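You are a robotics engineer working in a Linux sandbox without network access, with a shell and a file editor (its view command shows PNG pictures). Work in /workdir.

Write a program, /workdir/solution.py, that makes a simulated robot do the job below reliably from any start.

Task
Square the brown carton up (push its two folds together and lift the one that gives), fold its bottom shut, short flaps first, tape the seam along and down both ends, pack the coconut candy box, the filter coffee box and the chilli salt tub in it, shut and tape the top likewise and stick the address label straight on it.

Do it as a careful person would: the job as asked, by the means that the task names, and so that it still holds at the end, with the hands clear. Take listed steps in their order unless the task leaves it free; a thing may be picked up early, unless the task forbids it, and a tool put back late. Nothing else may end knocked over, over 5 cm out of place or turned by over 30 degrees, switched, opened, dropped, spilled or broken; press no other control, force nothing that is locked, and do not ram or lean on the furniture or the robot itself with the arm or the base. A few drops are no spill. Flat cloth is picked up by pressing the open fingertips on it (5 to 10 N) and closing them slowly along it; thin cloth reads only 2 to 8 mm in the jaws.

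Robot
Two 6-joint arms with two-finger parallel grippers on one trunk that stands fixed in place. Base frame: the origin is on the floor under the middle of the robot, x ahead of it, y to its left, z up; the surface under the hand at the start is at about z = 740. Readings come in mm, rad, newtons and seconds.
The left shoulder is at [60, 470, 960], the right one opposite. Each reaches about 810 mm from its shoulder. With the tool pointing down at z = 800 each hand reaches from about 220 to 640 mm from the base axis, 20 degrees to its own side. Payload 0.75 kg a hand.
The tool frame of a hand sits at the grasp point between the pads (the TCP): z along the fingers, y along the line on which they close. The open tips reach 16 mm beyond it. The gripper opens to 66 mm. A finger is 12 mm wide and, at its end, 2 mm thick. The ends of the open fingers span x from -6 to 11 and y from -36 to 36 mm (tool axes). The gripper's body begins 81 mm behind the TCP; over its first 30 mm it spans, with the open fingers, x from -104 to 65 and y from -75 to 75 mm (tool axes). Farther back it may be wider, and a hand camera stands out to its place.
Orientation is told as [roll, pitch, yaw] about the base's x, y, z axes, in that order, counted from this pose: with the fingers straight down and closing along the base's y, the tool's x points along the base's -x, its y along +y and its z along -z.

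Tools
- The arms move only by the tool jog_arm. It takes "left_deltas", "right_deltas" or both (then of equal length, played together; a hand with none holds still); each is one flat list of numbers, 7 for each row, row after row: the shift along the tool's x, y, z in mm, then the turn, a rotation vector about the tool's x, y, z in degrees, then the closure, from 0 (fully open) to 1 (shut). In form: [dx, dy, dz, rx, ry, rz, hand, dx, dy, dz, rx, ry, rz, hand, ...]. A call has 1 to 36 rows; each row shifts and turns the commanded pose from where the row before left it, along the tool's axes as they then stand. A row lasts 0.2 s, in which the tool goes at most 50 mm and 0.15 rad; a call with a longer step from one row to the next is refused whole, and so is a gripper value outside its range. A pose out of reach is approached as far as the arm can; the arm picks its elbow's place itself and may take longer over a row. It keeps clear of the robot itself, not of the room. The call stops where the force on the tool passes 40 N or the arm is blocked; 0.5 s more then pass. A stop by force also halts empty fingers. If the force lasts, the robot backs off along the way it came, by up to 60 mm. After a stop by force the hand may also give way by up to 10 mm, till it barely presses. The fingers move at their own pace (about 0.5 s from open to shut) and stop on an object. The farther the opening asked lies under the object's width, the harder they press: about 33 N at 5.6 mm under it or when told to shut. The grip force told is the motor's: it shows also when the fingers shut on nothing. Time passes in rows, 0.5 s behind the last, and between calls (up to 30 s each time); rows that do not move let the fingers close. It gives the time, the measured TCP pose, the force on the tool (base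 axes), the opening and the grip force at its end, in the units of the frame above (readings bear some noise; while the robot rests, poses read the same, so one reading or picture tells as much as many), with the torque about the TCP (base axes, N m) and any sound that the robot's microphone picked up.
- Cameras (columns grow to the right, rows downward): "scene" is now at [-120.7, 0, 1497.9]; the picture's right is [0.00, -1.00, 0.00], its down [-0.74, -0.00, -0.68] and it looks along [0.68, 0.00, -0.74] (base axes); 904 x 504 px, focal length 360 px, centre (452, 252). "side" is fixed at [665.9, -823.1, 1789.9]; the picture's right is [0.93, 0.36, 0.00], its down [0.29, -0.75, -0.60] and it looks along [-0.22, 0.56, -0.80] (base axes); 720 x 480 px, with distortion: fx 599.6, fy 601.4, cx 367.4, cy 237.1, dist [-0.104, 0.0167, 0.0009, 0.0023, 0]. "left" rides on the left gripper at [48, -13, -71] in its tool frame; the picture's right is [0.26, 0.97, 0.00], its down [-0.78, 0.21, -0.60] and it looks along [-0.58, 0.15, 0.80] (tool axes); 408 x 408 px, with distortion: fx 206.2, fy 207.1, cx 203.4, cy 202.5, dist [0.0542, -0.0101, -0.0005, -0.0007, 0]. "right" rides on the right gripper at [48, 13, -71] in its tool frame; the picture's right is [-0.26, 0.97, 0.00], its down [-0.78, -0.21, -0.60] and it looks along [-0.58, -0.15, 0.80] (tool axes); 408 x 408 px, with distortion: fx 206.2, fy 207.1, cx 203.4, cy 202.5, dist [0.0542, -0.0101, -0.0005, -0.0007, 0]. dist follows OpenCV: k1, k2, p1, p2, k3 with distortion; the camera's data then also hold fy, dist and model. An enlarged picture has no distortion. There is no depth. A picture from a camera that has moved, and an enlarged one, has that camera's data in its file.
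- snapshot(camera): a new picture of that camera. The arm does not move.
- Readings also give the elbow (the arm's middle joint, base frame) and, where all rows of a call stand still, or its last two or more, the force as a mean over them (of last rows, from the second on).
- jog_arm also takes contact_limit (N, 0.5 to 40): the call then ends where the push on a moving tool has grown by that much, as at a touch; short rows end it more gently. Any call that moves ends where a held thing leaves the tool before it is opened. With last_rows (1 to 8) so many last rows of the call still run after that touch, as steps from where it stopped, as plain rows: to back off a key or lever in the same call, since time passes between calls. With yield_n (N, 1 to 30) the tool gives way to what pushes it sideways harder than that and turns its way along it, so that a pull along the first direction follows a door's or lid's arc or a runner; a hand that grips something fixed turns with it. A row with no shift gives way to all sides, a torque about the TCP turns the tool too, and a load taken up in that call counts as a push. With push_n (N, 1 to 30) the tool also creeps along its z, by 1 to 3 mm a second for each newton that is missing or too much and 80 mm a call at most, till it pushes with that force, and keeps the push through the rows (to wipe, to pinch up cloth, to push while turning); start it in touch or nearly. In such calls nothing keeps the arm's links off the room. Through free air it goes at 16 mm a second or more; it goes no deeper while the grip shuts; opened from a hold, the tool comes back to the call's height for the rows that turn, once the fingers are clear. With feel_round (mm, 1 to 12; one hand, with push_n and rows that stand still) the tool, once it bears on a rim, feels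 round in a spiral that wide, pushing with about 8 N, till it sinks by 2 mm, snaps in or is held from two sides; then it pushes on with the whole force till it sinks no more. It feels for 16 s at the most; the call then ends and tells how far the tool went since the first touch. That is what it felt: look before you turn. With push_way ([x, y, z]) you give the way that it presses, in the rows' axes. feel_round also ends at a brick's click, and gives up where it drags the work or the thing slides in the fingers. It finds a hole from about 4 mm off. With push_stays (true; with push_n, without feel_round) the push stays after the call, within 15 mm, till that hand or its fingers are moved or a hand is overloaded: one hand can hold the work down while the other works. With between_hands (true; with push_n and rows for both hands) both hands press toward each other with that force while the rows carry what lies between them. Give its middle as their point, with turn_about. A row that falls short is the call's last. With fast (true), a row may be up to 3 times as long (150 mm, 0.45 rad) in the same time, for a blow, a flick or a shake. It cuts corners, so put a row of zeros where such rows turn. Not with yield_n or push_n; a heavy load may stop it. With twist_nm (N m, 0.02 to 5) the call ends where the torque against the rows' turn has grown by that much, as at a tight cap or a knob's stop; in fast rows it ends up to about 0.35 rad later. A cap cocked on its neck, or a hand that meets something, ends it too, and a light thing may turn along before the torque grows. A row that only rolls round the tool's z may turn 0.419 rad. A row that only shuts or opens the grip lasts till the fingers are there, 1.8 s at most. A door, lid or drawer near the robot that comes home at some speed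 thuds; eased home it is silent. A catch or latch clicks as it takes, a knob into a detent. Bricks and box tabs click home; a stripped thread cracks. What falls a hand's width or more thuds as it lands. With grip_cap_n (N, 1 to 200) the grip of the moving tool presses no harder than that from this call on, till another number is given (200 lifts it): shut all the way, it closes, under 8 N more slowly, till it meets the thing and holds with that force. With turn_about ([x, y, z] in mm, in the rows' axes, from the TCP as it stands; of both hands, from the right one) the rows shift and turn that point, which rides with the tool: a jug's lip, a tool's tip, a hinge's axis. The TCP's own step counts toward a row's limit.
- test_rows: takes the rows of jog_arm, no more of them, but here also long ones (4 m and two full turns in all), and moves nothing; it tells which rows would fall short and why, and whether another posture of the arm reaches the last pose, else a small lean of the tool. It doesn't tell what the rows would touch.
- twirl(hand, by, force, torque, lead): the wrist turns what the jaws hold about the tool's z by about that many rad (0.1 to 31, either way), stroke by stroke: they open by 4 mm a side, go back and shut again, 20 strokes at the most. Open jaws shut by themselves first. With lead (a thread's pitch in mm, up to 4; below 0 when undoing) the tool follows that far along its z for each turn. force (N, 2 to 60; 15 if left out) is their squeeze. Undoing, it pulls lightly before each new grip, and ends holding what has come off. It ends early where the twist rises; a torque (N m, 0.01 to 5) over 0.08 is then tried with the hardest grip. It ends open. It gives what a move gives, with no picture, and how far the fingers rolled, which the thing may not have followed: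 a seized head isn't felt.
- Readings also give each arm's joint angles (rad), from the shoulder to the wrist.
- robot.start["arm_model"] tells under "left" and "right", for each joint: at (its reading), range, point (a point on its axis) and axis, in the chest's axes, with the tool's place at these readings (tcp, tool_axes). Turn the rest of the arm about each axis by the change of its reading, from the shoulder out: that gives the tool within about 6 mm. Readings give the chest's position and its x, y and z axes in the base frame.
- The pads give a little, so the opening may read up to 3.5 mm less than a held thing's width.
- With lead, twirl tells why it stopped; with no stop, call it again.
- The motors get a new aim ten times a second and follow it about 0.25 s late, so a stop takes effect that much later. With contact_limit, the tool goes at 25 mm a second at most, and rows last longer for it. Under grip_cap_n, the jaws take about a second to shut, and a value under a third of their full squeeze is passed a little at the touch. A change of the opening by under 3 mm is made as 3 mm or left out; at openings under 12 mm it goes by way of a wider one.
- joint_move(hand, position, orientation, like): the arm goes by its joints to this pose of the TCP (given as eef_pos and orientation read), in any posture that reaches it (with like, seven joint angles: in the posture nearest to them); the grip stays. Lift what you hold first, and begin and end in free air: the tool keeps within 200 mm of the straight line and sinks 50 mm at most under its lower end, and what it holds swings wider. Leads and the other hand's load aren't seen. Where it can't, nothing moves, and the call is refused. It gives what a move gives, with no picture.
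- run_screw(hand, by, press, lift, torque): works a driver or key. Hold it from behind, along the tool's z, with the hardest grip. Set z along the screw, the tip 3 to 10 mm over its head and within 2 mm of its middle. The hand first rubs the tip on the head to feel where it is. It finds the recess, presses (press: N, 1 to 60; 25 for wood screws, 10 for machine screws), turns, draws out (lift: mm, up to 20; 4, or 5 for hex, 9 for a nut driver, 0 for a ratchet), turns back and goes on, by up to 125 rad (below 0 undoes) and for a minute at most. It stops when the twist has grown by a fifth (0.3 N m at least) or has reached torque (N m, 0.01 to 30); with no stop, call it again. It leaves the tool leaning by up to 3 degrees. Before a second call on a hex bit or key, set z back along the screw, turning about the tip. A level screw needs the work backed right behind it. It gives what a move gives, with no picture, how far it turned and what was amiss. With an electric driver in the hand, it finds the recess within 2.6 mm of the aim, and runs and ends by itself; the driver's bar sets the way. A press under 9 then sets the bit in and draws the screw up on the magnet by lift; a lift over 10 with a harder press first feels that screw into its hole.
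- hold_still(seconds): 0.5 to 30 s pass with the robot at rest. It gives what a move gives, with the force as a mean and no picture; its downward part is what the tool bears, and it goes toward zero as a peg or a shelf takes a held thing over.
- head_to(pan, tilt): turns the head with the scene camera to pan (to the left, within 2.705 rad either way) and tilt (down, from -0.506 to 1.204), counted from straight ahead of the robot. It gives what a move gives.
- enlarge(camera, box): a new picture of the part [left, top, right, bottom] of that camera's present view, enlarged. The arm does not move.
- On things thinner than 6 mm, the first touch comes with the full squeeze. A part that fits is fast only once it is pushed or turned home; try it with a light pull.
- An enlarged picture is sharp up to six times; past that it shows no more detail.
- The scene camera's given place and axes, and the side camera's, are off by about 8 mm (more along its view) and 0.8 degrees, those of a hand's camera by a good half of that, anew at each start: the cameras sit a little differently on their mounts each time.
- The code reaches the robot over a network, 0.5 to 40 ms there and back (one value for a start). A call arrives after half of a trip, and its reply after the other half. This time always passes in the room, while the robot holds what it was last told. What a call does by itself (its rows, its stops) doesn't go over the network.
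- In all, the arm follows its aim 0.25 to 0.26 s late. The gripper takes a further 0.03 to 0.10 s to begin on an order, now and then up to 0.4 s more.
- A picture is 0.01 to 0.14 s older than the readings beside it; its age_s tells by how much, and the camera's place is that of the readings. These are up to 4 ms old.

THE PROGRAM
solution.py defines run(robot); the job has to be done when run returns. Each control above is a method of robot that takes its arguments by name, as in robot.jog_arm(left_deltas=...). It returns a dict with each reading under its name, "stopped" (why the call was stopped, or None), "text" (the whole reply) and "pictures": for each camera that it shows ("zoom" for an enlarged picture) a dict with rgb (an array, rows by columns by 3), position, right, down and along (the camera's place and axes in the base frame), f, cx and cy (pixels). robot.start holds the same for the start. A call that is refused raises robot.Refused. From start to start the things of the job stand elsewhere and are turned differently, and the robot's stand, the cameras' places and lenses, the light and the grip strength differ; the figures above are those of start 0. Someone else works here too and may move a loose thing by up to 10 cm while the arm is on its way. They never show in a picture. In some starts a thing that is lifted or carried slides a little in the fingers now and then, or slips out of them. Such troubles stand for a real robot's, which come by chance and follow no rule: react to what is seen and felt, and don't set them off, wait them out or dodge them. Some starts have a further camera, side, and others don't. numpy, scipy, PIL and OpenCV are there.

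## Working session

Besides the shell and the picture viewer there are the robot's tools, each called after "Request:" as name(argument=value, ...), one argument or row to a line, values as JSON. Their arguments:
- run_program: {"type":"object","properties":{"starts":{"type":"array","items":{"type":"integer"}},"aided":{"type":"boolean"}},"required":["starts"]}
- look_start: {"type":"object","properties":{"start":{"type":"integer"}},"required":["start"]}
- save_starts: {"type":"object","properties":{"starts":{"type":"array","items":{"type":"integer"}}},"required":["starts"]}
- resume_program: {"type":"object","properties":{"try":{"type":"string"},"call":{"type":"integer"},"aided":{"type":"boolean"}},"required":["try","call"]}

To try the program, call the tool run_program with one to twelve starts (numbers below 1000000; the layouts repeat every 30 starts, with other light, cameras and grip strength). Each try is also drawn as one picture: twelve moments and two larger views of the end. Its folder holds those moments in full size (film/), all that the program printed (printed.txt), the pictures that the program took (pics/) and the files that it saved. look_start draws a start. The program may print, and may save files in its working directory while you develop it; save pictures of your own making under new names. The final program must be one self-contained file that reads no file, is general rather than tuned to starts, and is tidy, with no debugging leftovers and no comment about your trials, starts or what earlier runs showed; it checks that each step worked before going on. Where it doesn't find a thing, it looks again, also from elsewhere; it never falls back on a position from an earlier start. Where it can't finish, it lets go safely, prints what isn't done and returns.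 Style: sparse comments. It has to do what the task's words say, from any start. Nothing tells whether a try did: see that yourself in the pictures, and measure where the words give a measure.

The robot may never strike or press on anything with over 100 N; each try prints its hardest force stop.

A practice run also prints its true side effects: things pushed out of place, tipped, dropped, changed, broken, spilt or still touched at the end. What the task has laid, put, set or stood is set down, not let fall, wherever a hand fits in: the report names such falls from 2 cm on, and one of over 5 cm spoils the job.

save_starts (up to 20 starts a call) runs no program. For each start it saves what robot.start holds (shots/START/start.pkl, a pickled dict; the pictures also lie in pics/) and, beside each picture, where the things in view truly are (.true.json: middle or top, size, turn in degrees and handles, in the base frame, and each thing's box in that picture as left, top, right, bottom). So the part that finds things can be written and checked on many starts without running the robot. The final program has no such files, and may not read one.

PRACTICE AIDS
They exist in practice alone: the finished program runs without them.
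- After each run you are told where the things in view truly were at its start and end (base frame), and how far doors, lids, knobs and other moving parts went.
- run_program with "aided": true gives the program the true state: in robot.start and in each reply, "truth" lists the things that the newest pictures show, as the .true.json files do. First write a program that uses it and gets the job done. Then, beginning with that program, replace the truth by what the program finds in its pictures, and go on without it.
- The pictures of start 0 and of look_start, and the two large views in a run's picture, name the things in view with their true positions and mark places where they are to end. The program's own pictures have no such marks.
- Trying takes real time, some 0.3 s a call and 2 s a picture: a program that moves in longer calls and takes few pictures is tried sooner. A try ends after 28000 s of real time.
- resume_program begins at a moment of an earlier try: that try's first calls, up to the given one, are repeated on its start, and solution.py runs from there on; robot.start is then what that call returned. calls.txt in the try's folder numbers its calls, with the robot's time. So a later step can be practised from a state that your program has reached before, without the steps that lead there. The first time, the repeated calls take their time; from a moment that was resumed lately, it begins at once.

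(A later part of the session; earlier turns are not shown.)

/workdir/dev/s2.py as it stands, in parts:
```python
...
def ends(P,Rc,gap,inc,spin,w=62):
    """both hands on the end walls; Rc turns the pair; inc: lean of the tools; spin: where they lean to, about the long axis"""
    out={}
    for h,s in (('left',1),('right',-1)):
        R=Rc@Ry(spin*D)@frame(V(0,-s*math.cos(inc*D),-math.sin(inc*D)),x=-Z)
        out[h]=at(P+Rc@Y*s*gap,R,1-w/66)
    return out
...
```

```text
truly, at the start (base frame, mm): brown carton middle [418.0, -112.0, 742.0], turned -106.0 degrees; coconut candy box middle [314.0, 84.0, 757.0], turned 15.0 degrees; brown carton inside top [375.0, -100.0, 823.0], turned -106.0 degrees; filter coffee box middle [457.0, 305.0, 760.0], turned -170.0 degrees; chilli salt tub middle [313.0, 211.0, 763.0], turned -9.0 degrees; address label middle [456.0, 190.0, 815.0], turned -101.0 degrees; brown carton left bottom flap middle [342.0, -60.0, 748.0], turned to 0.0 degrees (shut 90.0, open 0.0); label feeder middle [481.0, 185.0, 777.0], turned -101.0 degrees; brown carton front bottom flap middle [330.0, -88.0, 742.0], turned to 0.0 degrees (shut 90.0, open 0.0); brown carton left wall middle [427.0, -83.0, 748.0], turned to 2.0 degrees (shut 90.0, open 0.0); brown carton back bottom flap middle [287.0, -242.0, 751.0], turned to 0.0 degrees (shut 90.0, open 0.0); brown carton back wall middle [375.0, -266.0, 751.0], turned to 178.0 degrees (shut 90.0, open 0.0); brown carton left top flap middle [511.0, -107.0, 748.0], turned to 0.0 degrees (shut 90.0, open 0.0); brown carton front top flap middle [506.0, -137.0, 742.0], turned to 0.0 degrees (shut 90.0, open 0.0); brown carton back top flap middle [463.0, -291.0, 751.0], turned to 0.0 degrees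 (shut 90.0, open 0.0)
truly, at the end (base frame, mm): brown carton middle [453.0, -217.0, 792.0], turned -90.0 degrees; coconut candy box middle [390.0, -165.0, 764.0], turned -1.0 degrees; brown carton inside top [372.0, -218.0, 748.0], turned -90.0 degrees; filter coffee box middle [406.0, -227.0, 765.0], turned 179.0 degrees; chilli salt tub middle [319.0, -226.0, 768.0], turned -155.0 degrees; address label middle [332.0, -216.0, 845.0], turned -179.0 degrees; brown carton right top flap middle [372.0, -288.0, 839.0], turned to 90.5 degrees (shut 90.0, open 0.0); brown carton front top flap middle [413.0, -217.0, 843.0], turned to 90.1 degrees (shut 90.0, open 0.0); brown carton back top flap middle [330.0, -217.0, 843.0], turned to 90.3 degrees (shut 90.0, open 0.0); brown carton right wall middle [372.0, -329.0, 792.0], turned to 90.2 degrees (shut 90.0, open 0.0); brown carton left top flap middle [371.0, -146.0, 839.0], turned to 90.0 degrees (shut 90.0, open 0.0)
truly, parts that move: brown carton left bottom flap turns from 90 (shut) to 0 (open) degrees: 0 at the start, 0 to 106.5 on the way, 89.7 at the end; brown carton front bottom flap turns from 90 (shut) to 0 (open) degrees: 0 at the start, 0 to 90.3 on the way, 90 at the end; brown carton left wall turns from 90 (shut) to 0 (open) degrees: 2 at the start, 2 to 135 on the way, 90.2 at the end; brown carton back bottom flap turns from 90 (shut) to 0 (open) degrees: 0 at the start, 0 to 90.6 on the way, 90 at the end; brown carton back wall turns from 90 (shut) to 0 (open) degrees: 178 at the start, 45 to 178 on the way, 89.8 at the end; brown carton left top flap turns from 90 (shut) to 0 (open) degrees: 0 at the start, 0 to 106.3 on the way, 90 at the end; brown carton front top flap turns from 90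 (shut) to 0 (open) degrees: 0 at the start, -0.3 to 90.5 on the way, 90.1 at the end; brown carton back top flap turns from 90 (shut) to 0 (open) degrees: 0 at the start, -0.6 to 90.3 on the way, 90.3 at the end
Trouble taping the bottom: the tape gun has slipped out of the fingers.
Trouble putting the tape gun down: the handle of the tape gun is not in the fingers.
Trouble putting the tape gun down: the handle of the tape gun is not in the fingers.
Trouble packing the goods: the chilli salt tub has been moved.
Trouble taping the top: the tape gun has slipped out of the fingers.
The carton is packed, taped and labelled.

start 146: the program ran to its end; ended at 883 s after 583 calls; force stops 0; side effects: none; picture: runs/092_start146/film.png
truly, at the start (base frame, mm): brown carton middle [450.0, -120.0, 742.0], turned -90.0 degrees; coconut candy box middle [573.0, 41.0, 757.0], turned 162.0 degrees; brown carton inside top [405.0, -120.0, 823.0], turned -90.0 degrees; filter coffee box middle [383.0, 49.0, 760.0], turned -111.0 degrees; chilli salt tub middle [466.0, 280.0, 763.0], turned 131.0 degrees; address label middle [555.0, 160.0, 815.0], turned -90.0 degrees; brown carton back bottom flap middle [359.0, -280.0, 751.0], turned to 0.0 degrees (shut 90.0, open 0.0); brown carton front bottom flap middle [359.0, -120.0, 742.0], turned to 0.0 degrees (shut 90.0, open 0.0); brown carton back wall middle [450.0, -280.0, 751.0], turned to 178.0 degrees (shut 90.0, open 0.0); brown carton left bottom flap middle [363.0, -90.0, 748.0], turned to 0.0 degrees (shut 90.0, open 0.0); brown carton left wall middle [450.0, -90.0, 748.0], turned to 2.0 degrees (shut 90.0, open 0.0); brown carton back top flap middle [541.0, -280.0, 751.0], turned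 to 0.0 degrees (shut 90.0, open 0.0); brown carton front top flap middle [541.0, -120.0, 742.0], turned to 0.0 degrees (shut 90.0, open 0.0); brown carton left top flap middle [537.0, -90.0, 748.0], turned to 0.0 degrees (shut 90.0, open 0.0); label feeder middle [581.0, 160.0, 777.0], turned -90.0 degrees; red tape gun middle [469.0, -536.0, 769.0], turned 10.0 degrees
truly, at the end (base frame, mm): brown carton middle [437.0, -216.0, 792.0], turned -91.0 degrees; coconut candy box middle [371.0, -154.0, 764.0], turned 180.0 degrees; brown carton inside top [355.0, -215.0, 748.0], turned -91.0 degrees; filter coffee box middle [389.0, -227.0, 766.0], turned -178.0 degrees; chilli salt tub middle [302.0, -219.0, 768.0], turned -140.0 degrees; address label middle [318.0, -214.0, 845.0], turned 180.0 degrees; brown carton right top flap middle [355.0, -285.0, 838.0], turned to 91.6 degrees (shut 90.0, open 0.0); brown carton front top flap middle [396.0, -215.0, 843.0], turned to 90.3 degrees (shut 90.0, open 0.0); brown carton back top flap middle [314.0, -212.0, 843.0], turned to 90.3 degrees (shut 90.0, open 0.0); brown carton right wall middle [354.0, -325.0, 792.0], turned to 90.7 degrees (shut 90.0, open 0.0); brown carton left top flap middle [356.0, -142.0, 839.0], turned to 90.0 degrees (shut 90.0, open 0.0)
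truly, parts that move: brown carton back bottom flap turns from 90 (shut) to 0 (open) degrees: 0 at the start, 0 to 90.7 on the way, 90 at the end; brown carton front bottom flap turns from 90 (shut) to 0 (open) degrees: 0 at the start, 0 to 90.3 on the way, 90 at the end; brown carton back wall turns from 90 (shut) to 0 (open) degrees: 178 at the start, 45 to 178 on the way, 89.3 at the end; brown carton left bottom flap turns from 90 (shut) to 0 (open) degrees: 0 at the start, 0 to 106.9 on the way, 89.7 at the end; brown carton left wall turns from 90 (shut) to 0 (open) degrees: 2 at the start, 2 to 135 on the way, 90.7 at the end; brown carton back top flap turns from 90 (shut) to 0 (open) degrees: 0 at the start, 0 to 90.3 on the way, 90.3 at the end; brown carton front top flap turns from 90 (shut) to 0 (open) degrees: 0 at the start, -2.4 to 90.4 on the way, 90.3 at the end; brown carton left top flap turns from 90 (shut) to 0 (open) degrees: 0 at the start, -3.2 to 106.2 on the way, 90 at the end
Trouble packing the goods: the chilli salt tub has been moved.
The carton is packed, taped and labelled.

start 147: the program ran to its end; ended at 836 s after 546 calls; force stops 0; side effects: none; picture: runs/092_start147/film.png
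truly, at the start (base frame, mm): brown carton middle [351.0, -158.0, 742.0], turned -84.0 degrees; coconut candy box middle [317.0, 57.0, 757.0], turned -12.0 degrees; brown carton inside top [307.0, -163.0, 823.0], turned -84.0 degrees; filter coffee box middle [333.0, 348.0, 760.0], turned -7.0 degrees; chilli salt tub middle [297.0, 253.0, 763.0], turned -5.0 degrees; address label middle [457.0, 79.0, 815.0], turned -91.0 degrees; brown carton left wall middle [348.0, -128.0, 748.0], turned to 2.0 degrees (shut 90.0, open 0.0); label feeder middle [483.0, 79.0, 777.0], turned -91.0 degrees; brown carton left bottom flap middle [261.0, -138.0, 748.0], turned to 0.0 degrees (shut 90.0, open 0.0); brown carton front bottom flap middle [260.0, -168.0, 742.0], turned to 0.0 degrees (shut 90.0, open 0.0); brown carton left top flap middle [435.0, -119.0, 748.0], turned to 0.0 degrees (shut 90.0, open 0.0); brown carton front top flap middle [442.0, -148.0, 742.0], turned to 0.0 degrees (shut 90.0, open 0.0); brown carton back wall middle [368.0, -317.0, 751.0], turned to 178.0 degrees (shut 90.0, open 0.0); brown carton back bottom flap middle [278.0, -327.0, 751.0], turned to 0.0 degrees (shut 90.0, open 0.0); brown carton back top flap middle [459.0, -307.0, 751.0], turned to 0.0 degrees (shut 90.0, open 0.0); brown carton right wall middle [372.0, -347.0, 745.0], turned to 2.0 degrees (shut 90.0, open 0.0)
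truly, at the end (base frame, mm): brown carton middle [452.0, -212.0, 792.0], turned -89.0 degrees; coconut candy box middle [385.0, -161.0, 764.0], turned -4.0 degrees; brown carton inside top [370.0, -214.0, 748.0], turned -89.0 degrees; filter coffee box middle [404.0, -223.0, 766.0], turned -1.0 degrees; chilli salt tub middle [322.0, -219.0, 768.0], turned -157.0 degrees; address label middle [332.0, -211.0, 845.0], turned -178.0 degrees; brown carton right top flap middle [373.0, -283.0, 837.0], turned to 92.5 degrees (shut 90.0, open 0.0); brown carton front top flap middle [411.0, -213.0, 843.0], turned to 90.2 degrees (shut 90.0, open 0.0); brown carton back top flap middle [329.0, -210.0, 843.0], turned to 90.3 degrees (shut 90.0, open 0.0); brown carton right wall middle [372.0, -323.0, 792.0], turned to 91.7 degrees (shut 90.0, open 0.0); brown carton left top flap middle [367.0, -140.0, 839.0], turned to 90.0 degrees (shut 90.0, open 0.0)
truly, parts that move: brown carton left wall turns from 90 (shut) to 0 (open) degrees: 2 at the start, 2 to 135 on the way, 91.7 at the end; brown carton left bottom flap turns from 90 (shut) to 0 (open) degrees: 0 at the start, 0 to 105.5 on the way, 89.7 at the end; brown carton front bottom flap turns from 90 (shut) to 0 (open) degrees: 0 at the start, -1.3 to 90.4 on the way, 90 at the end; brown carton left top flap turns from 90 (shut) to 0 (open) degrees: 0 at the start, 0 to 105.7 on the way, 90 at the end; brown carton front top flap turns from 90 (shut) to 0 (open) degrees: 0 at the start, -1.1 to 90.4 on the way, 90.2 at the end; brown carton back wall turns from 90 (shut) to 0 (open) degrees: 178 at the start, 45 to 178 on the way, 88.3 at the end; brown carton back bottom flap turns from 90 (shut) to 0 (open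) degrees: 0 at the start, -1.5 to 90.7 on the way, 90 at the end; brown carton back top flap turns from 90 (shut) to 0 (open) degrees: 0 at the start, 0 to 90.4 on the way, 90.3 at the end
The carton is packed, taped and labelled.

start 148: the program ran to its end; ended at 889 s after 585 calls; force stops 0; side effects: none; picture: runs/092_start148/film.png
truly, at the start (base frame, mm): brown carton middle [366.0, -124.0, 742.0], turned -75.0 degrees; coconut candy box middle [431.0, 154.0, 757.0], turned 10.0 degrees; brown carton inside top [323.0, -135.0, 823.0], turned -75.0 degrees; filter coffee box middle [427.0, 369.0, 760.0], turned -156.0 degrees; chilli salt tub middle [576.0, 68.0, 763.0], turned 114.0 degrees; address label middle [542.0, 268.0, 815.0], turned -91.0 degrees; brown carton left bottom flap middle [274.0, -117.0, 748.0], turned to 0.0 degrees (shut 90.0, open 0.0); brown carton front bottom flap middle [277.0, -147.0, 742.0], turned to 0.0 degrees (shut 90.0, open 0.0); brown carton left wall middle [358.0, -95.0, 748.0], turned to 2.0 degrees (shut 90.0, open 0.0); brown carton left top flap middle [443.0, -73.0, 748.0], turned to 0.0 degrees (shut 90.0, open 0.0); brown carton front top flap middle [454.0, -101.0, 742.0], turned to 0.0 degrees (shut 90.0, open 0.0); brown carton back bottom flap middle [318.0, -302.0, 751.0], turned to 0.0 degrees (shut 90.0, open 0.0); label feeder middle [568.0, 267.0, 777.0], turned -91.0 degrees; brown carton back wall middle [406.0, -279.0, 751.0], turned to 178.0 degrees (shut 90.0, open 0.0); brown carton right bottom flap middle [329.0, -330.0, 745.0], turned to -0.0 degrees (shut 90.0, open 0.0); brown carton right wall middle [414.0, -308.0, 745.0], turned to 2.0 degrees (shut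 90.0, open 0.0)
truly, at the end (base frame, mm): brown carton middle [446.0, -212.0, 792.0], turned -90.0 degrees; coconut candy box middle [382.0, -152.0, 764.0], turned 6.0 degrees; brown carton inside top [365.0, -213.0, 748.0], turned -90.0 degrees; filter coffee box middle [399.0, -218.0, 765.0], turned -179.0 degrees; chilli salt tub middle [313.0, -217.0, 766.0], turned -8.0 degrees; address label middle [324.0, -211.0, 845.0], turned -179.0 degrees; brown carton right top flap middle [365.0, -284.0, 839.0], turned to 90.3 degrees (shut 90.0, open 0.0); brown carton front top flap middle [406.0, -213.0, 843.0], turned to 90.2 degrees (shut 90.0, open 0.0); brown carton back top flap middle [323.0, -213.0, 843.0], turned to 90.3 degrees (shut 90.0, open 0.0); brown carton right wall middle [365.0, -325.0, 792.0], turned to 90.1 degrees (shut 90.0, open 0.0); brown carton left top flap middle [364.0, -142.0, 839.0], turned to 90.0 degrees (shut 90.0, open 0.0)
truly, parts that move: brown carton left bottom flap turns from 90 (shut) to 0 (open) degrees: 0 at the start, 0 to 106.3 on the way, 89.7 at the end; brown carton front bottom flap turns from 90 (shut) to 0 (open) degrees: 0 at the start, 0 to 90.4 on the way, 90 at the end; brown carton left wall turns from 90 (shut) to 0 (open) degrees: 2 at the start, 2 to 135 on the way, 90.1 at the end; brown carton left top flap turns from 90 (shut) to 0 (open) degrees: 0 at the start, 0 to 106.1 on the way, 90 at the end; brown carton front top flap turns from 90 (shut) to 0 (open) degrees: 0 at the start, -0.8 to 90.4 on the way, 90.2 at the end; brown carton back bottom flap turns from 90 (shut) to 0 (open) degrees: 0 at the start, 0 to 90.4 on the way, 90 at the end; brown carton back wall turns from 90 (shut)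 to 0 (open) degrees: 178 at the start, 45 to 178 on the way, 89.9 at the end; brown carton right bottom flap turns from 90 (shut) to 0 (open) degrees: -0 at the start, -0 to 152.1 on the way, 89.7 at the end
Trouble packing the goods: the coconut candy box has slipped out of the fingers.
The carton is packed, taped and labelled.

start 150: the program ran to its end; ended at 858 s after 560 calls; force stops 0; side effects: none; picture: runs/092_start150/film.png
truly, at the start (base frame, mm): brown carton middle [382.0, -109.0, 742.0], turned -57.0 degrees; coconut candy box middle [323.0, 93.0, 757.0], turned 1.0 degrees; brown carton inside top [345.0, -133.0, 823.0], turned -57.0 degrees; filter coffee box middle [441.0, 300.0, 760.0], turned -16.0 degrees; chilli salt tub middle [332.0, 209.0, 763.0], turned -111.0 degrees; address label middle [472.0, 144.0, 815.0], turned -115.0 degrees; brown carton front bottom flap middle [305.0, -158.0, 742.0], turned to 0.0 degrees (shut 90.0, open 0.0); brown carton left wall middle [366.0, -83.0, 748.0], turned to 2.0 degrees (shut 90.0, open 0.0); brown carton left bottom flap middle [292.0, -130.0, 748.0], turned to 0.0 degrees (shut 90.0, open 0.0); brown carton back wall middle [468.0, -244.0, 751.0], turned to 178.0 degrees (shut 90.0, open 0.0); brown carton back bottom flap middle [391.0, -293.0, 751.0], turned to 0.0 degrees (shut 90.0, open 0.0); brown carton front top flap middle [459.0, -60.0, 742.0], turned to 0.0 degrees (shut 90.0, open 0.0); brown carton left top flap middle [440.0, -36.0, 748.0], turned to 0.0 degrees (shut 90.0, open 0.0); brown carton back top flap middle [545.0, -194.0, 751.0], turned to 0.0 degrees (shut 90.0, open 0.0); label feeder middle [496.0, 133.0, 777.0], turned -115.0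 degrees; red tape gun middle [423.0, -497.0, 769.0], turned 33.0 degrees
truly, at the end (base frame, mm): brown carton middle [437.0, -202.0, 792.0], turned -93.0 degrees; coconut candy box middle [373.0, -148.0, 764.0], turned -2.0 degrees; brown carton inside top [356.0, -198.0, 748.0], turned -93.0 degrees; filter coffee box middle [390.0, -208.0, 765.0], turned -3.0 degrees; chilli salt tub middle [304.0, -199.0, 766.0], turned 97.0 degrees; address label middle [317.0, -196.0, 845.0], turned 178.0 degrees; brown carton right top flap middle [352.0, -269.0, 839.0], turned to 90.8 degrees (shut 90.0, open 0.0); brown carton front top flap middle [397.0, -200.0, 843.0], turned to 90.2 degrees (shut 90.0, open 0.0); brown carton back top flap middle [315.0, -195.0, 843.0], turned to 90.3 degrees (shut 90.0, open 0.0); brown carton right wall middle [350.0, -309.0, 792.0], turned to 90.1 degrees (shut 90.0, open 0.0); red tape gun middle [420.0, -497.0, 769.0], turned 33.0 degrees
truly, parts that move: brown carton front bottom flap turns from 90 (shut) to 0 (open) degrees: 0 at the start, 0 to 90.3 on the way, 90 at the end; brown carton left wall turns from 90 (shut) to 0 (open) degrees: 2 at the start, 2 to 135 on the way, 90.1 at the end; brown carton left bottom flap turns from 90 (shut) to 0 (open) degrees: 0 at the start, 0 to 106.6 on the way, 89.7 at the end; brown carton back wall turns from 90 (shut) to 0 (open) degrees: 178 at the start, 45 to 178 on the way, 89.9 at the end; brown carton back bottom flap turns from 90 (shut) to 0 (open) degrees: 0 at the start, 0 to 90.5 on the way, 90 at the end; brown carton front top flap turns from 90 (shut) to 0 (open) degrees: 0 at the start, -1.1 to 90.6 on the way, 90.2 at the end; brown carton left top flap turns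 from 90 (shut) to 0 (open) degrees: 0 at the start, 0 to 105.5 on the way, 90 at the end; brown carton back top flap turns from 90 (shut) to 0 (open) degrees: 0 at the start, 0 to 90.3 on the way, 90.3 at the end
The carton is packed, taped and labelled.

start 151: the program ran to its end; ended at 860 s after 560 calls; force stops 0; side effects: none; picture: runs/092_start151/film.png
truly, at the start (base frame, mm): brown carton middle [400.0, -120.0, 742.0], turned -90.0 degrees; coconut candy box middle [414.0, 44.0, 757.0], turned -22.0 degrees; brown carton inside top [355.0, -120.0, 823.0], turned -90.0 degrees; filter coffee box middle [310.0, 145.0, 760.0], turned 0.0 degrees; chilli salt tub middle [352.0, 266.0, 763.0], turned 110.0 degrees; address label middle [505.0, 160.0, 815.0], turned -90.0 degrees; brown carton left bottom flap middle [313.0, -90.0, 748.0], turned to 0.0 degrees (shut 90.0, open 0.0); label feeder middle [531.0, 160.0, 777.0], turned -90.0 degrees; brown carton front bottom flap middle [309.0, -120.0, 742.0], turned to 0.0 degrees (shut 90.0, open 0.0); brown carton left wall middle [400.0, -90.0, 748.0], turned to 2.0 degrees (shut 90.0, open 0.0); brown carton back bottom flap middle [309.0, -280.0, 751.0], turned to 0.0 degrees (shut 90.0, open 0.0); brown carton back wall middle [400.0, -280.0, 751.0], turned to 178.0 degrees (shut 90.0, open 0.0); brown carton left top flap middle [487.0, -90.0, 748.0], turned to 0.0 degrees (shut 90.0, open 0.0); brown carton front top flap middle [491.0, -120.0, 742.0], turned to 0.0 degrees (shut 90.0, open 0.0); brown carton right bottom flap middle [313.0, -310.0, 745.0], turned to -0.0 degrees (shut 90.0, open 0.0); brown carton right wall middle [400.0, -310.0, 745.0], turned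 to 2.0 degrees (shut 90.0, open 0.0)
truly, at the end (base frame, mm): brown carton middle [450.0, -210.0, 792.0], turned -90.0 degrees; coconut candy box middle [387.0, -155.0, 764.0], turned 2.0 degrees; brown carton inside top [368.0, -210.0, 748.0], turned -90.0 degrees; filter coffee box middle [402.0, -216.0, 765.0], turned 0.0 degrees; chilli salt tub middle [315.0, -212.0, 766.0], turned -42.0 degrees; address label middle [329.0, -209.0, 845.0], turned -180.0 degrees; brown carton right top flap middle [368.0, -281.0, 838.0], turned to 91.6 degrees (shut 90.0, open 0.0); brown carton front top flap middle [409.0, -210.0, 843.0], turned to 89.9 degrees (shut 90.0, open 0.0); brown carton back top flap middle [327.0, -209.0, 843.0], turned to 90.3 degrees (shut 90.0, open 0.0); brown carton right wall middle [368.0, -321.0, 792.0], turned to 90.3 degrees (shut 90.0, open 0.0); brown carton left top flap middle [368.0, -138.0, 839.0], turned to 90.0 degrees (shut 90.0, open 0.0)
truly, parts that move: brown carton left bottom flap turns from 90 (shut) to 0 (open) degrees: 0 at the start, 0 to 106.2 on the way, 89.7 at the end; brown carton front bottom flap turns from 90 (shut) to 0 (open) degrees: 0 at the start, 0 to 90.3 on the way, 90 at the end; brown carton left wall turns from 90 (shut) to 0 (open) degrees: 2 at the start, 2 to 135 on the way, 90.3 at the end; brown carton back bottom flap turns from 90 (shut) to 0 (open) degrees: 0 at the start, 0 to 90.6 on the way, 90 at the end; brown carton back wall turns from 90 (shut) to 0 (open) degrees: 178 at the start, 45 to 178 on the way, 89.7 at the end; brown carton left top flap turns from 90 (shut) to 0 (open) degrees: 0 at the start, 0 to 106.4 on the way, 90 at the end; brown carton front top flap turns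 from 90 (shut) to 0 (open) degrees: 0 at the start, -1.6 to 90.4 on the way, 89.9 at the end; brown carton right bottom flap turns from 90 (shut) to 0 (open) degrees: -0 at the start, -0 to 158.3 on the way, 89.7 at the end
The carton is packed, taped and labelled.
```

```bash
cd /workdir && mkdir -p keep && cp solution.py keep/sol_092.py && cp -r src keep/src_092; ls runs/092_start145 runs/092_start145/film; ls runs/092_start145/pics | wc -l; ls runs/092_start145/pics | tail -8; head -c 600 runs/092_start145/calls.txt
```

```text
runs/092_start145:
calls.txt
film
film.png
pics
printed.txt
solution.py

runs/092_start145/film:
00_0s.png
01_37s.png
02_74s.png
03_111s.png
04_157s.png
05_223s.png
06_351s.png
07_490s.png
08_638s.png
09_753s.png
10_881s.png
11_984s.png
282
665_zoom.json
665_zoom.png
666_zoom.json
666_zoom.png
684_zoom.json
684_zoom.png
685_zoom.json
685_zoom.png
1 1.8 s joint_move
2 3.7 s joint_move
3 4.9 s head_to
4 4.9 s snapshot
5 9.2 s joint_move
6 11.3 s joint_move
7 11.3 s enlarge
8 13.0 s joint_move
9 13.0 s enlarge
10 14.5 s joint_move
11 14.6 s enlarge
12 16.2 s joint_move
13 16.2 s enlarge
14 17.6 s joint_move
15 17.6 s enlarge
16 19.0 s joint_move
17 19.0 s enlarge
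18 22.1 s joint_move
19 22.1 s enlarge
20 24.0 s joint_move
21 24.0 s enlarge
22 25.2 s joint_move
23 27.2 s joint_move
24 31.6 s joint_move
25 33.7 s joint_move
26 33.7 s enlarge
27 35.4 s joint_move
28 35.4 s enlarge
29 36.9 s joint_move
30 36.9 s enlarge
31 38.6 s joint_move
3
```

View /workdir/runs/092_start145/film.png

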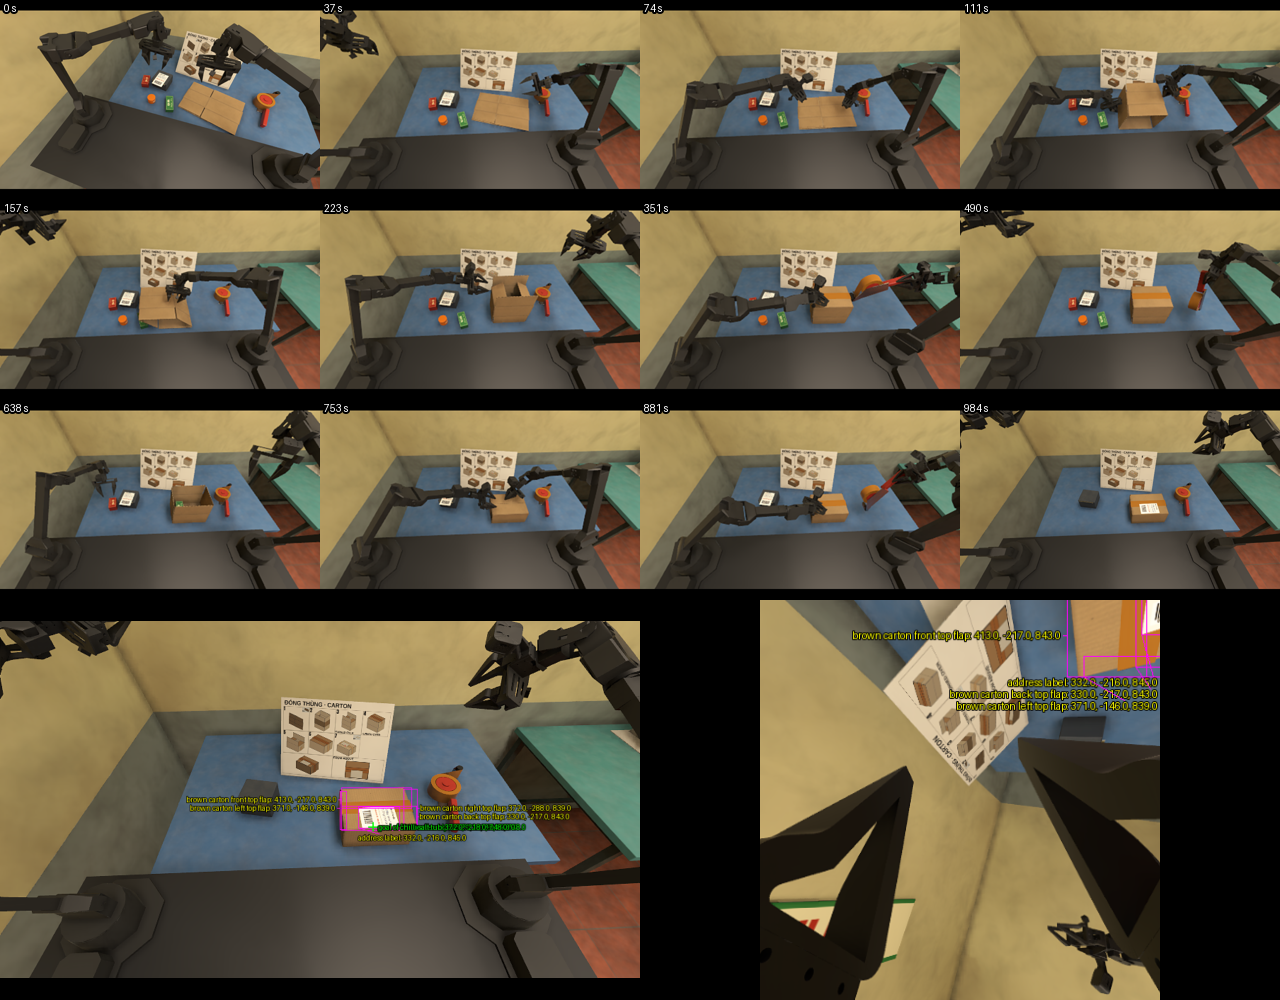

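```bash
cd /workdir && cat mont.py; cat > dev/ends.py <<'EOF'
import sys,glob
from PIL import Image, ImageDraw
run=sys.argv[1]; ds=sorted(glob.glob(f'/workdir/runs/{run}_start*')); W,H=400,224
out=Image.new('RGB',(W*4,H*((len(ds)+3)//4)))
for i,d in enumerate(ds):
    f=sorted(glob.glob(d+'/pics/*_zoom.png'))[-1]; im=Image.open(f).convert('RGB'); im=im.resize((W,H)); ImageDraw.Draw(im).text((4,4),d.split('start')[-1],fill='yellow'); out.paste(im,(i%4*W,i//4*H))
out.save('/workdir/v/ends.png')
EOF
python3 dev/ends.py 092; awk '$1>=255 && $1<=400' runs/092_start145/calls.txt | awk '{printf "%s:%s:%s ", $1,$2,substr($4,1,3)}'; ls runs/092_start145/pics | grep png | tr '\n' ' '
```

```text
import sys
from PIL import Image, ImageDraw
# mont.py out cols width files...
out,cols,w=sys.argv[1],int(sys.argv[2]),int(sys.argv[3]); fs=sys.argv[4:]
ims=[Image.open(f).convert('RGB') for f in fs]
ims=[i.resize((w,int(i.height*w/i.width)),Image.LANCZOS) for i in ims]
rows=[ims[i:i+cols] for i in range(0,len(ims),cols)]
W=Image.new('RGB',(cols*w,sum(max(i.height for i in r) for r in rows)))
y=0;k=0
for r in rows:
    for j,i in enumerate(r):
        W.paste(i,(j*w,y)); ImageDraw.Draw(W).text((j*w+3,y+2),fs[k].split('/')[-1][:-4],fill=(255,255,0)); k+=1
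    y+=max(i.height for i in r)
W.save(out)
255:384.0:enl 256:384.0:enl 257:386.1:jog 258:387.4:joi 259:387.4:enl 260:393.2:joi 261:394.7:joi 262:395.9:jog 263:400.9:jog 264:402.4:joi 265:402.4:enl 266:406.2:joi 267:407.5:joi 268:408.8:jog 269:410.1:jog 270:411.2:jog 271:412.7:jog 272:415.1:jog 273:417.2:jog 274:418.7:joi 275:421.1:jog 276:422.4:joi 277:422.4:enl 278:427.1:joi 279:428.6:joi 280:429.8:jog 281:434.8:jog 282:436.3:joi 283:436.3:enl 284:439.3:joi 285:440.6:joi 286:441.3:jog 287:442.6:jog 288:443.8:jog 289:445.3:jog 290:446.8:jog 291:448.9:jog 292:450.2:joi 293:450.2:enl 294:454.0:joi 295:455.6:joi 296:456.8:jog 297:461.8:jog 298:463.3:joi 299:463.3:enl 300:465.0:enl 301:467.0:joi 302:468.4:joi 303:469.1:jog 304:470.4:jog 305:471.5:jog 306:473.1:jog 307:479.8:jog 308:479.8:enl 309:482.6:jog 310:484.8:jog 311:484.8:enl 312:487.6:jog 313:490.1:jog 314:490.1:enl 315:493.8:jog 316:499.1:jog 317:500.4:jog 318:502.1:jog 319:502.1:enl 320:502.3:enl 321:504.9:joi 322:506.6:joi 323:507.8:jog 324:509.3:joi 325:511.3:joi 326:512.7:joi 327:514.0:jog 328:514.0:enl 329:515.3:jog 330:517.2:jog 331:518.3:jog 332:526.2:jog 333:528.4:jog 334:530.3:jog 335:531.4:jog 336:531.4:enl 337:533.9:jog 338:535.4:joi 339:537.5:jog 340:538.8:joi 341:538.8:enl 342:539.0:enl 343:539.1:enl 344:539.2:enl 345:539.3:enl 346:542.7:joi 347:544.8:joi 348:546.0:jog 349:547.1:jog 350:547.1:enl 351:548.8:jog 352:549.5:jog 353:552.0:jog 354:552.0:enl 355:557.2:jog 356:557.2:enl 357:559.8:jog 358:561.5:jog 359:562.8:jog 360:566.0:jog 361:568.1:jog 362:569.6:joi 363:569.7:enl 364:569.9:enl 365:570.0:enl 366:570.1:enl 367:573.0:joi 368:574.6:joi 369:575.9:jog 370:577.0:jog 371:577.0:enl 372:579.1:jog 373:580.8:joi 374:580.8:enl 375:581.0:enl 376:581.1:enl 377:581.2:enl 378:582.4:joi 379:584.1:joi 380:584.8:jog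 381:585.9:jog 382:585.9:enl 383:587.5:jog 384:588.2:jog 385:590.5:jog 386:590.5:enl 387:593.1:jog 388:595.4:jog 389:596.7:jog 390:598.3:jog 391:600.4:jog 392:602.2:joi 393:602.2:enl 394:602.4:enl 395:602.5:enl 396:602.6:enl 397:603.8:joi 398:605.9:joi 399:607.2:jog 400:608.3:jog 000_left.png 000_right.png 000_scene.png 000_side.png 004_scene.png 008_zoom.png 010_zoom.png 012_zoom.png 014_zoom.png 017_zoom.png 019_zoom.png 021_zoom.png 024_zoom.png 030_zoom.png 032_zoom.png 035_zoom.png 037_zoom.png 039_zoom.png 041_zoom.png 044_zoom.png 046_zoom.png 050_zoom.png 051_zoom.png 052_zoom.png 053_zoom.png 054_zoom.png 056_zoom.png 057_zoom.png 058_zoom.png 067_zoom.png 079_zoom.png 080_zoom.png 089_zoom.png 101_zoom.png 106_zoom.png 111_zoom.png 117_zoom.png 126_zoom.png 135_zoom.png 142_zoom.png 143_zoom.png 154_zoom.png 162_zoom.png 163_zoom.png 173_zoom.png 179_zoom.png 185_zoom.png 192_zoom.png 197_zoom.png 207_zoom.png 211_zoom.png 215_zoom.png 221_zoom.png 224_zoom.png 225_zoom.png 235_zoom.png 241_zoom.png 291_zoom.png 292_zoom.png 293_zoom.png 294_zoom.png 297_zoom.png 304_zoom.png 317_zoom.png 323_zoom.png 334_zoom.png 341_zoom.png 342_zoom.png 350_zoom.png 353_zoom.png 357_zoom.png 362_zoom.png 363_zoom.png 371_zoom.png 380_zoom.png 385_zoom.png 386_zoom.png 387_zoom.png 388_zoom.png 389_zoom.png 395_zoom.png 399_zoom.png 401_zoom.png 408_zoom.png 409_zoom.png 410_zoom.png 411_zoom.png 417_zoom.png 420_zoom.png 421_zoom.png 422_zoom.png 423_zoom.png 428_zoom.png 432_zoom.png 439_zoom.png 440_zoom.png 441_zoom.png 442_zoom.png 448_zoom.png 452_zoom.png 454_zoom.png 461_zoom.png 462_zoom.png 463_zoom.png 469_zoom.png 473_zoom.png 480_zoom.png 481_zoom.png 482_zoom.png 487_zoom.png 491_zoom.png 494_zoom.png 501_zoom.png 508_zoom.png 513_zoom.png 519_zoom.png 525_zoom.png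 530_zoom.png 540_zoom.png 543_zoom.png 547_zoom.png 557_zoom.png 563_zoom.png 564_zoom.png 573_zoom.png 576_zoom.png 577_zoom.png 586_zoom.png 592_zoom.png 632_zoom.png 641_zoom.png 642_zoom.png 643_zoom.png 644_zoom.png 649_zoom.png 650_zoom.png 655_zoom.png 665_zoom.png 666_zoom.png 684_zoom.png 685_zoom.png 
```

View /workdir/v/ends.png

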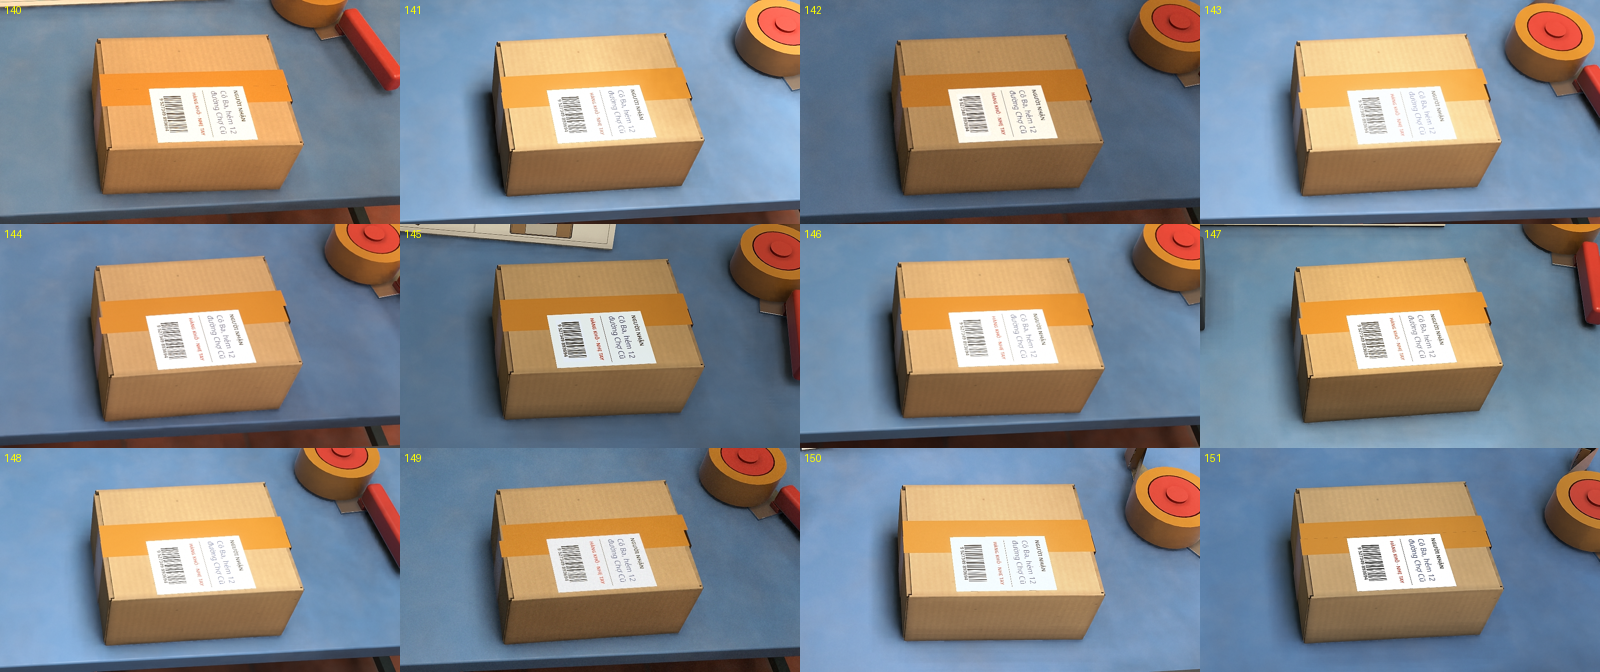

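```bash
cd /workdir/runs/092_start145/pics && python3 /workdir/mont.py /workdir/v/a.png 3 520 241_zoom.png 292_zoom.png 297_zoom.png 304_zoom.png 317_zoom.png 323_zoom.png 334_zoom.png 341_zoom.png 363_zoom.png
```

```text
(no output)
```

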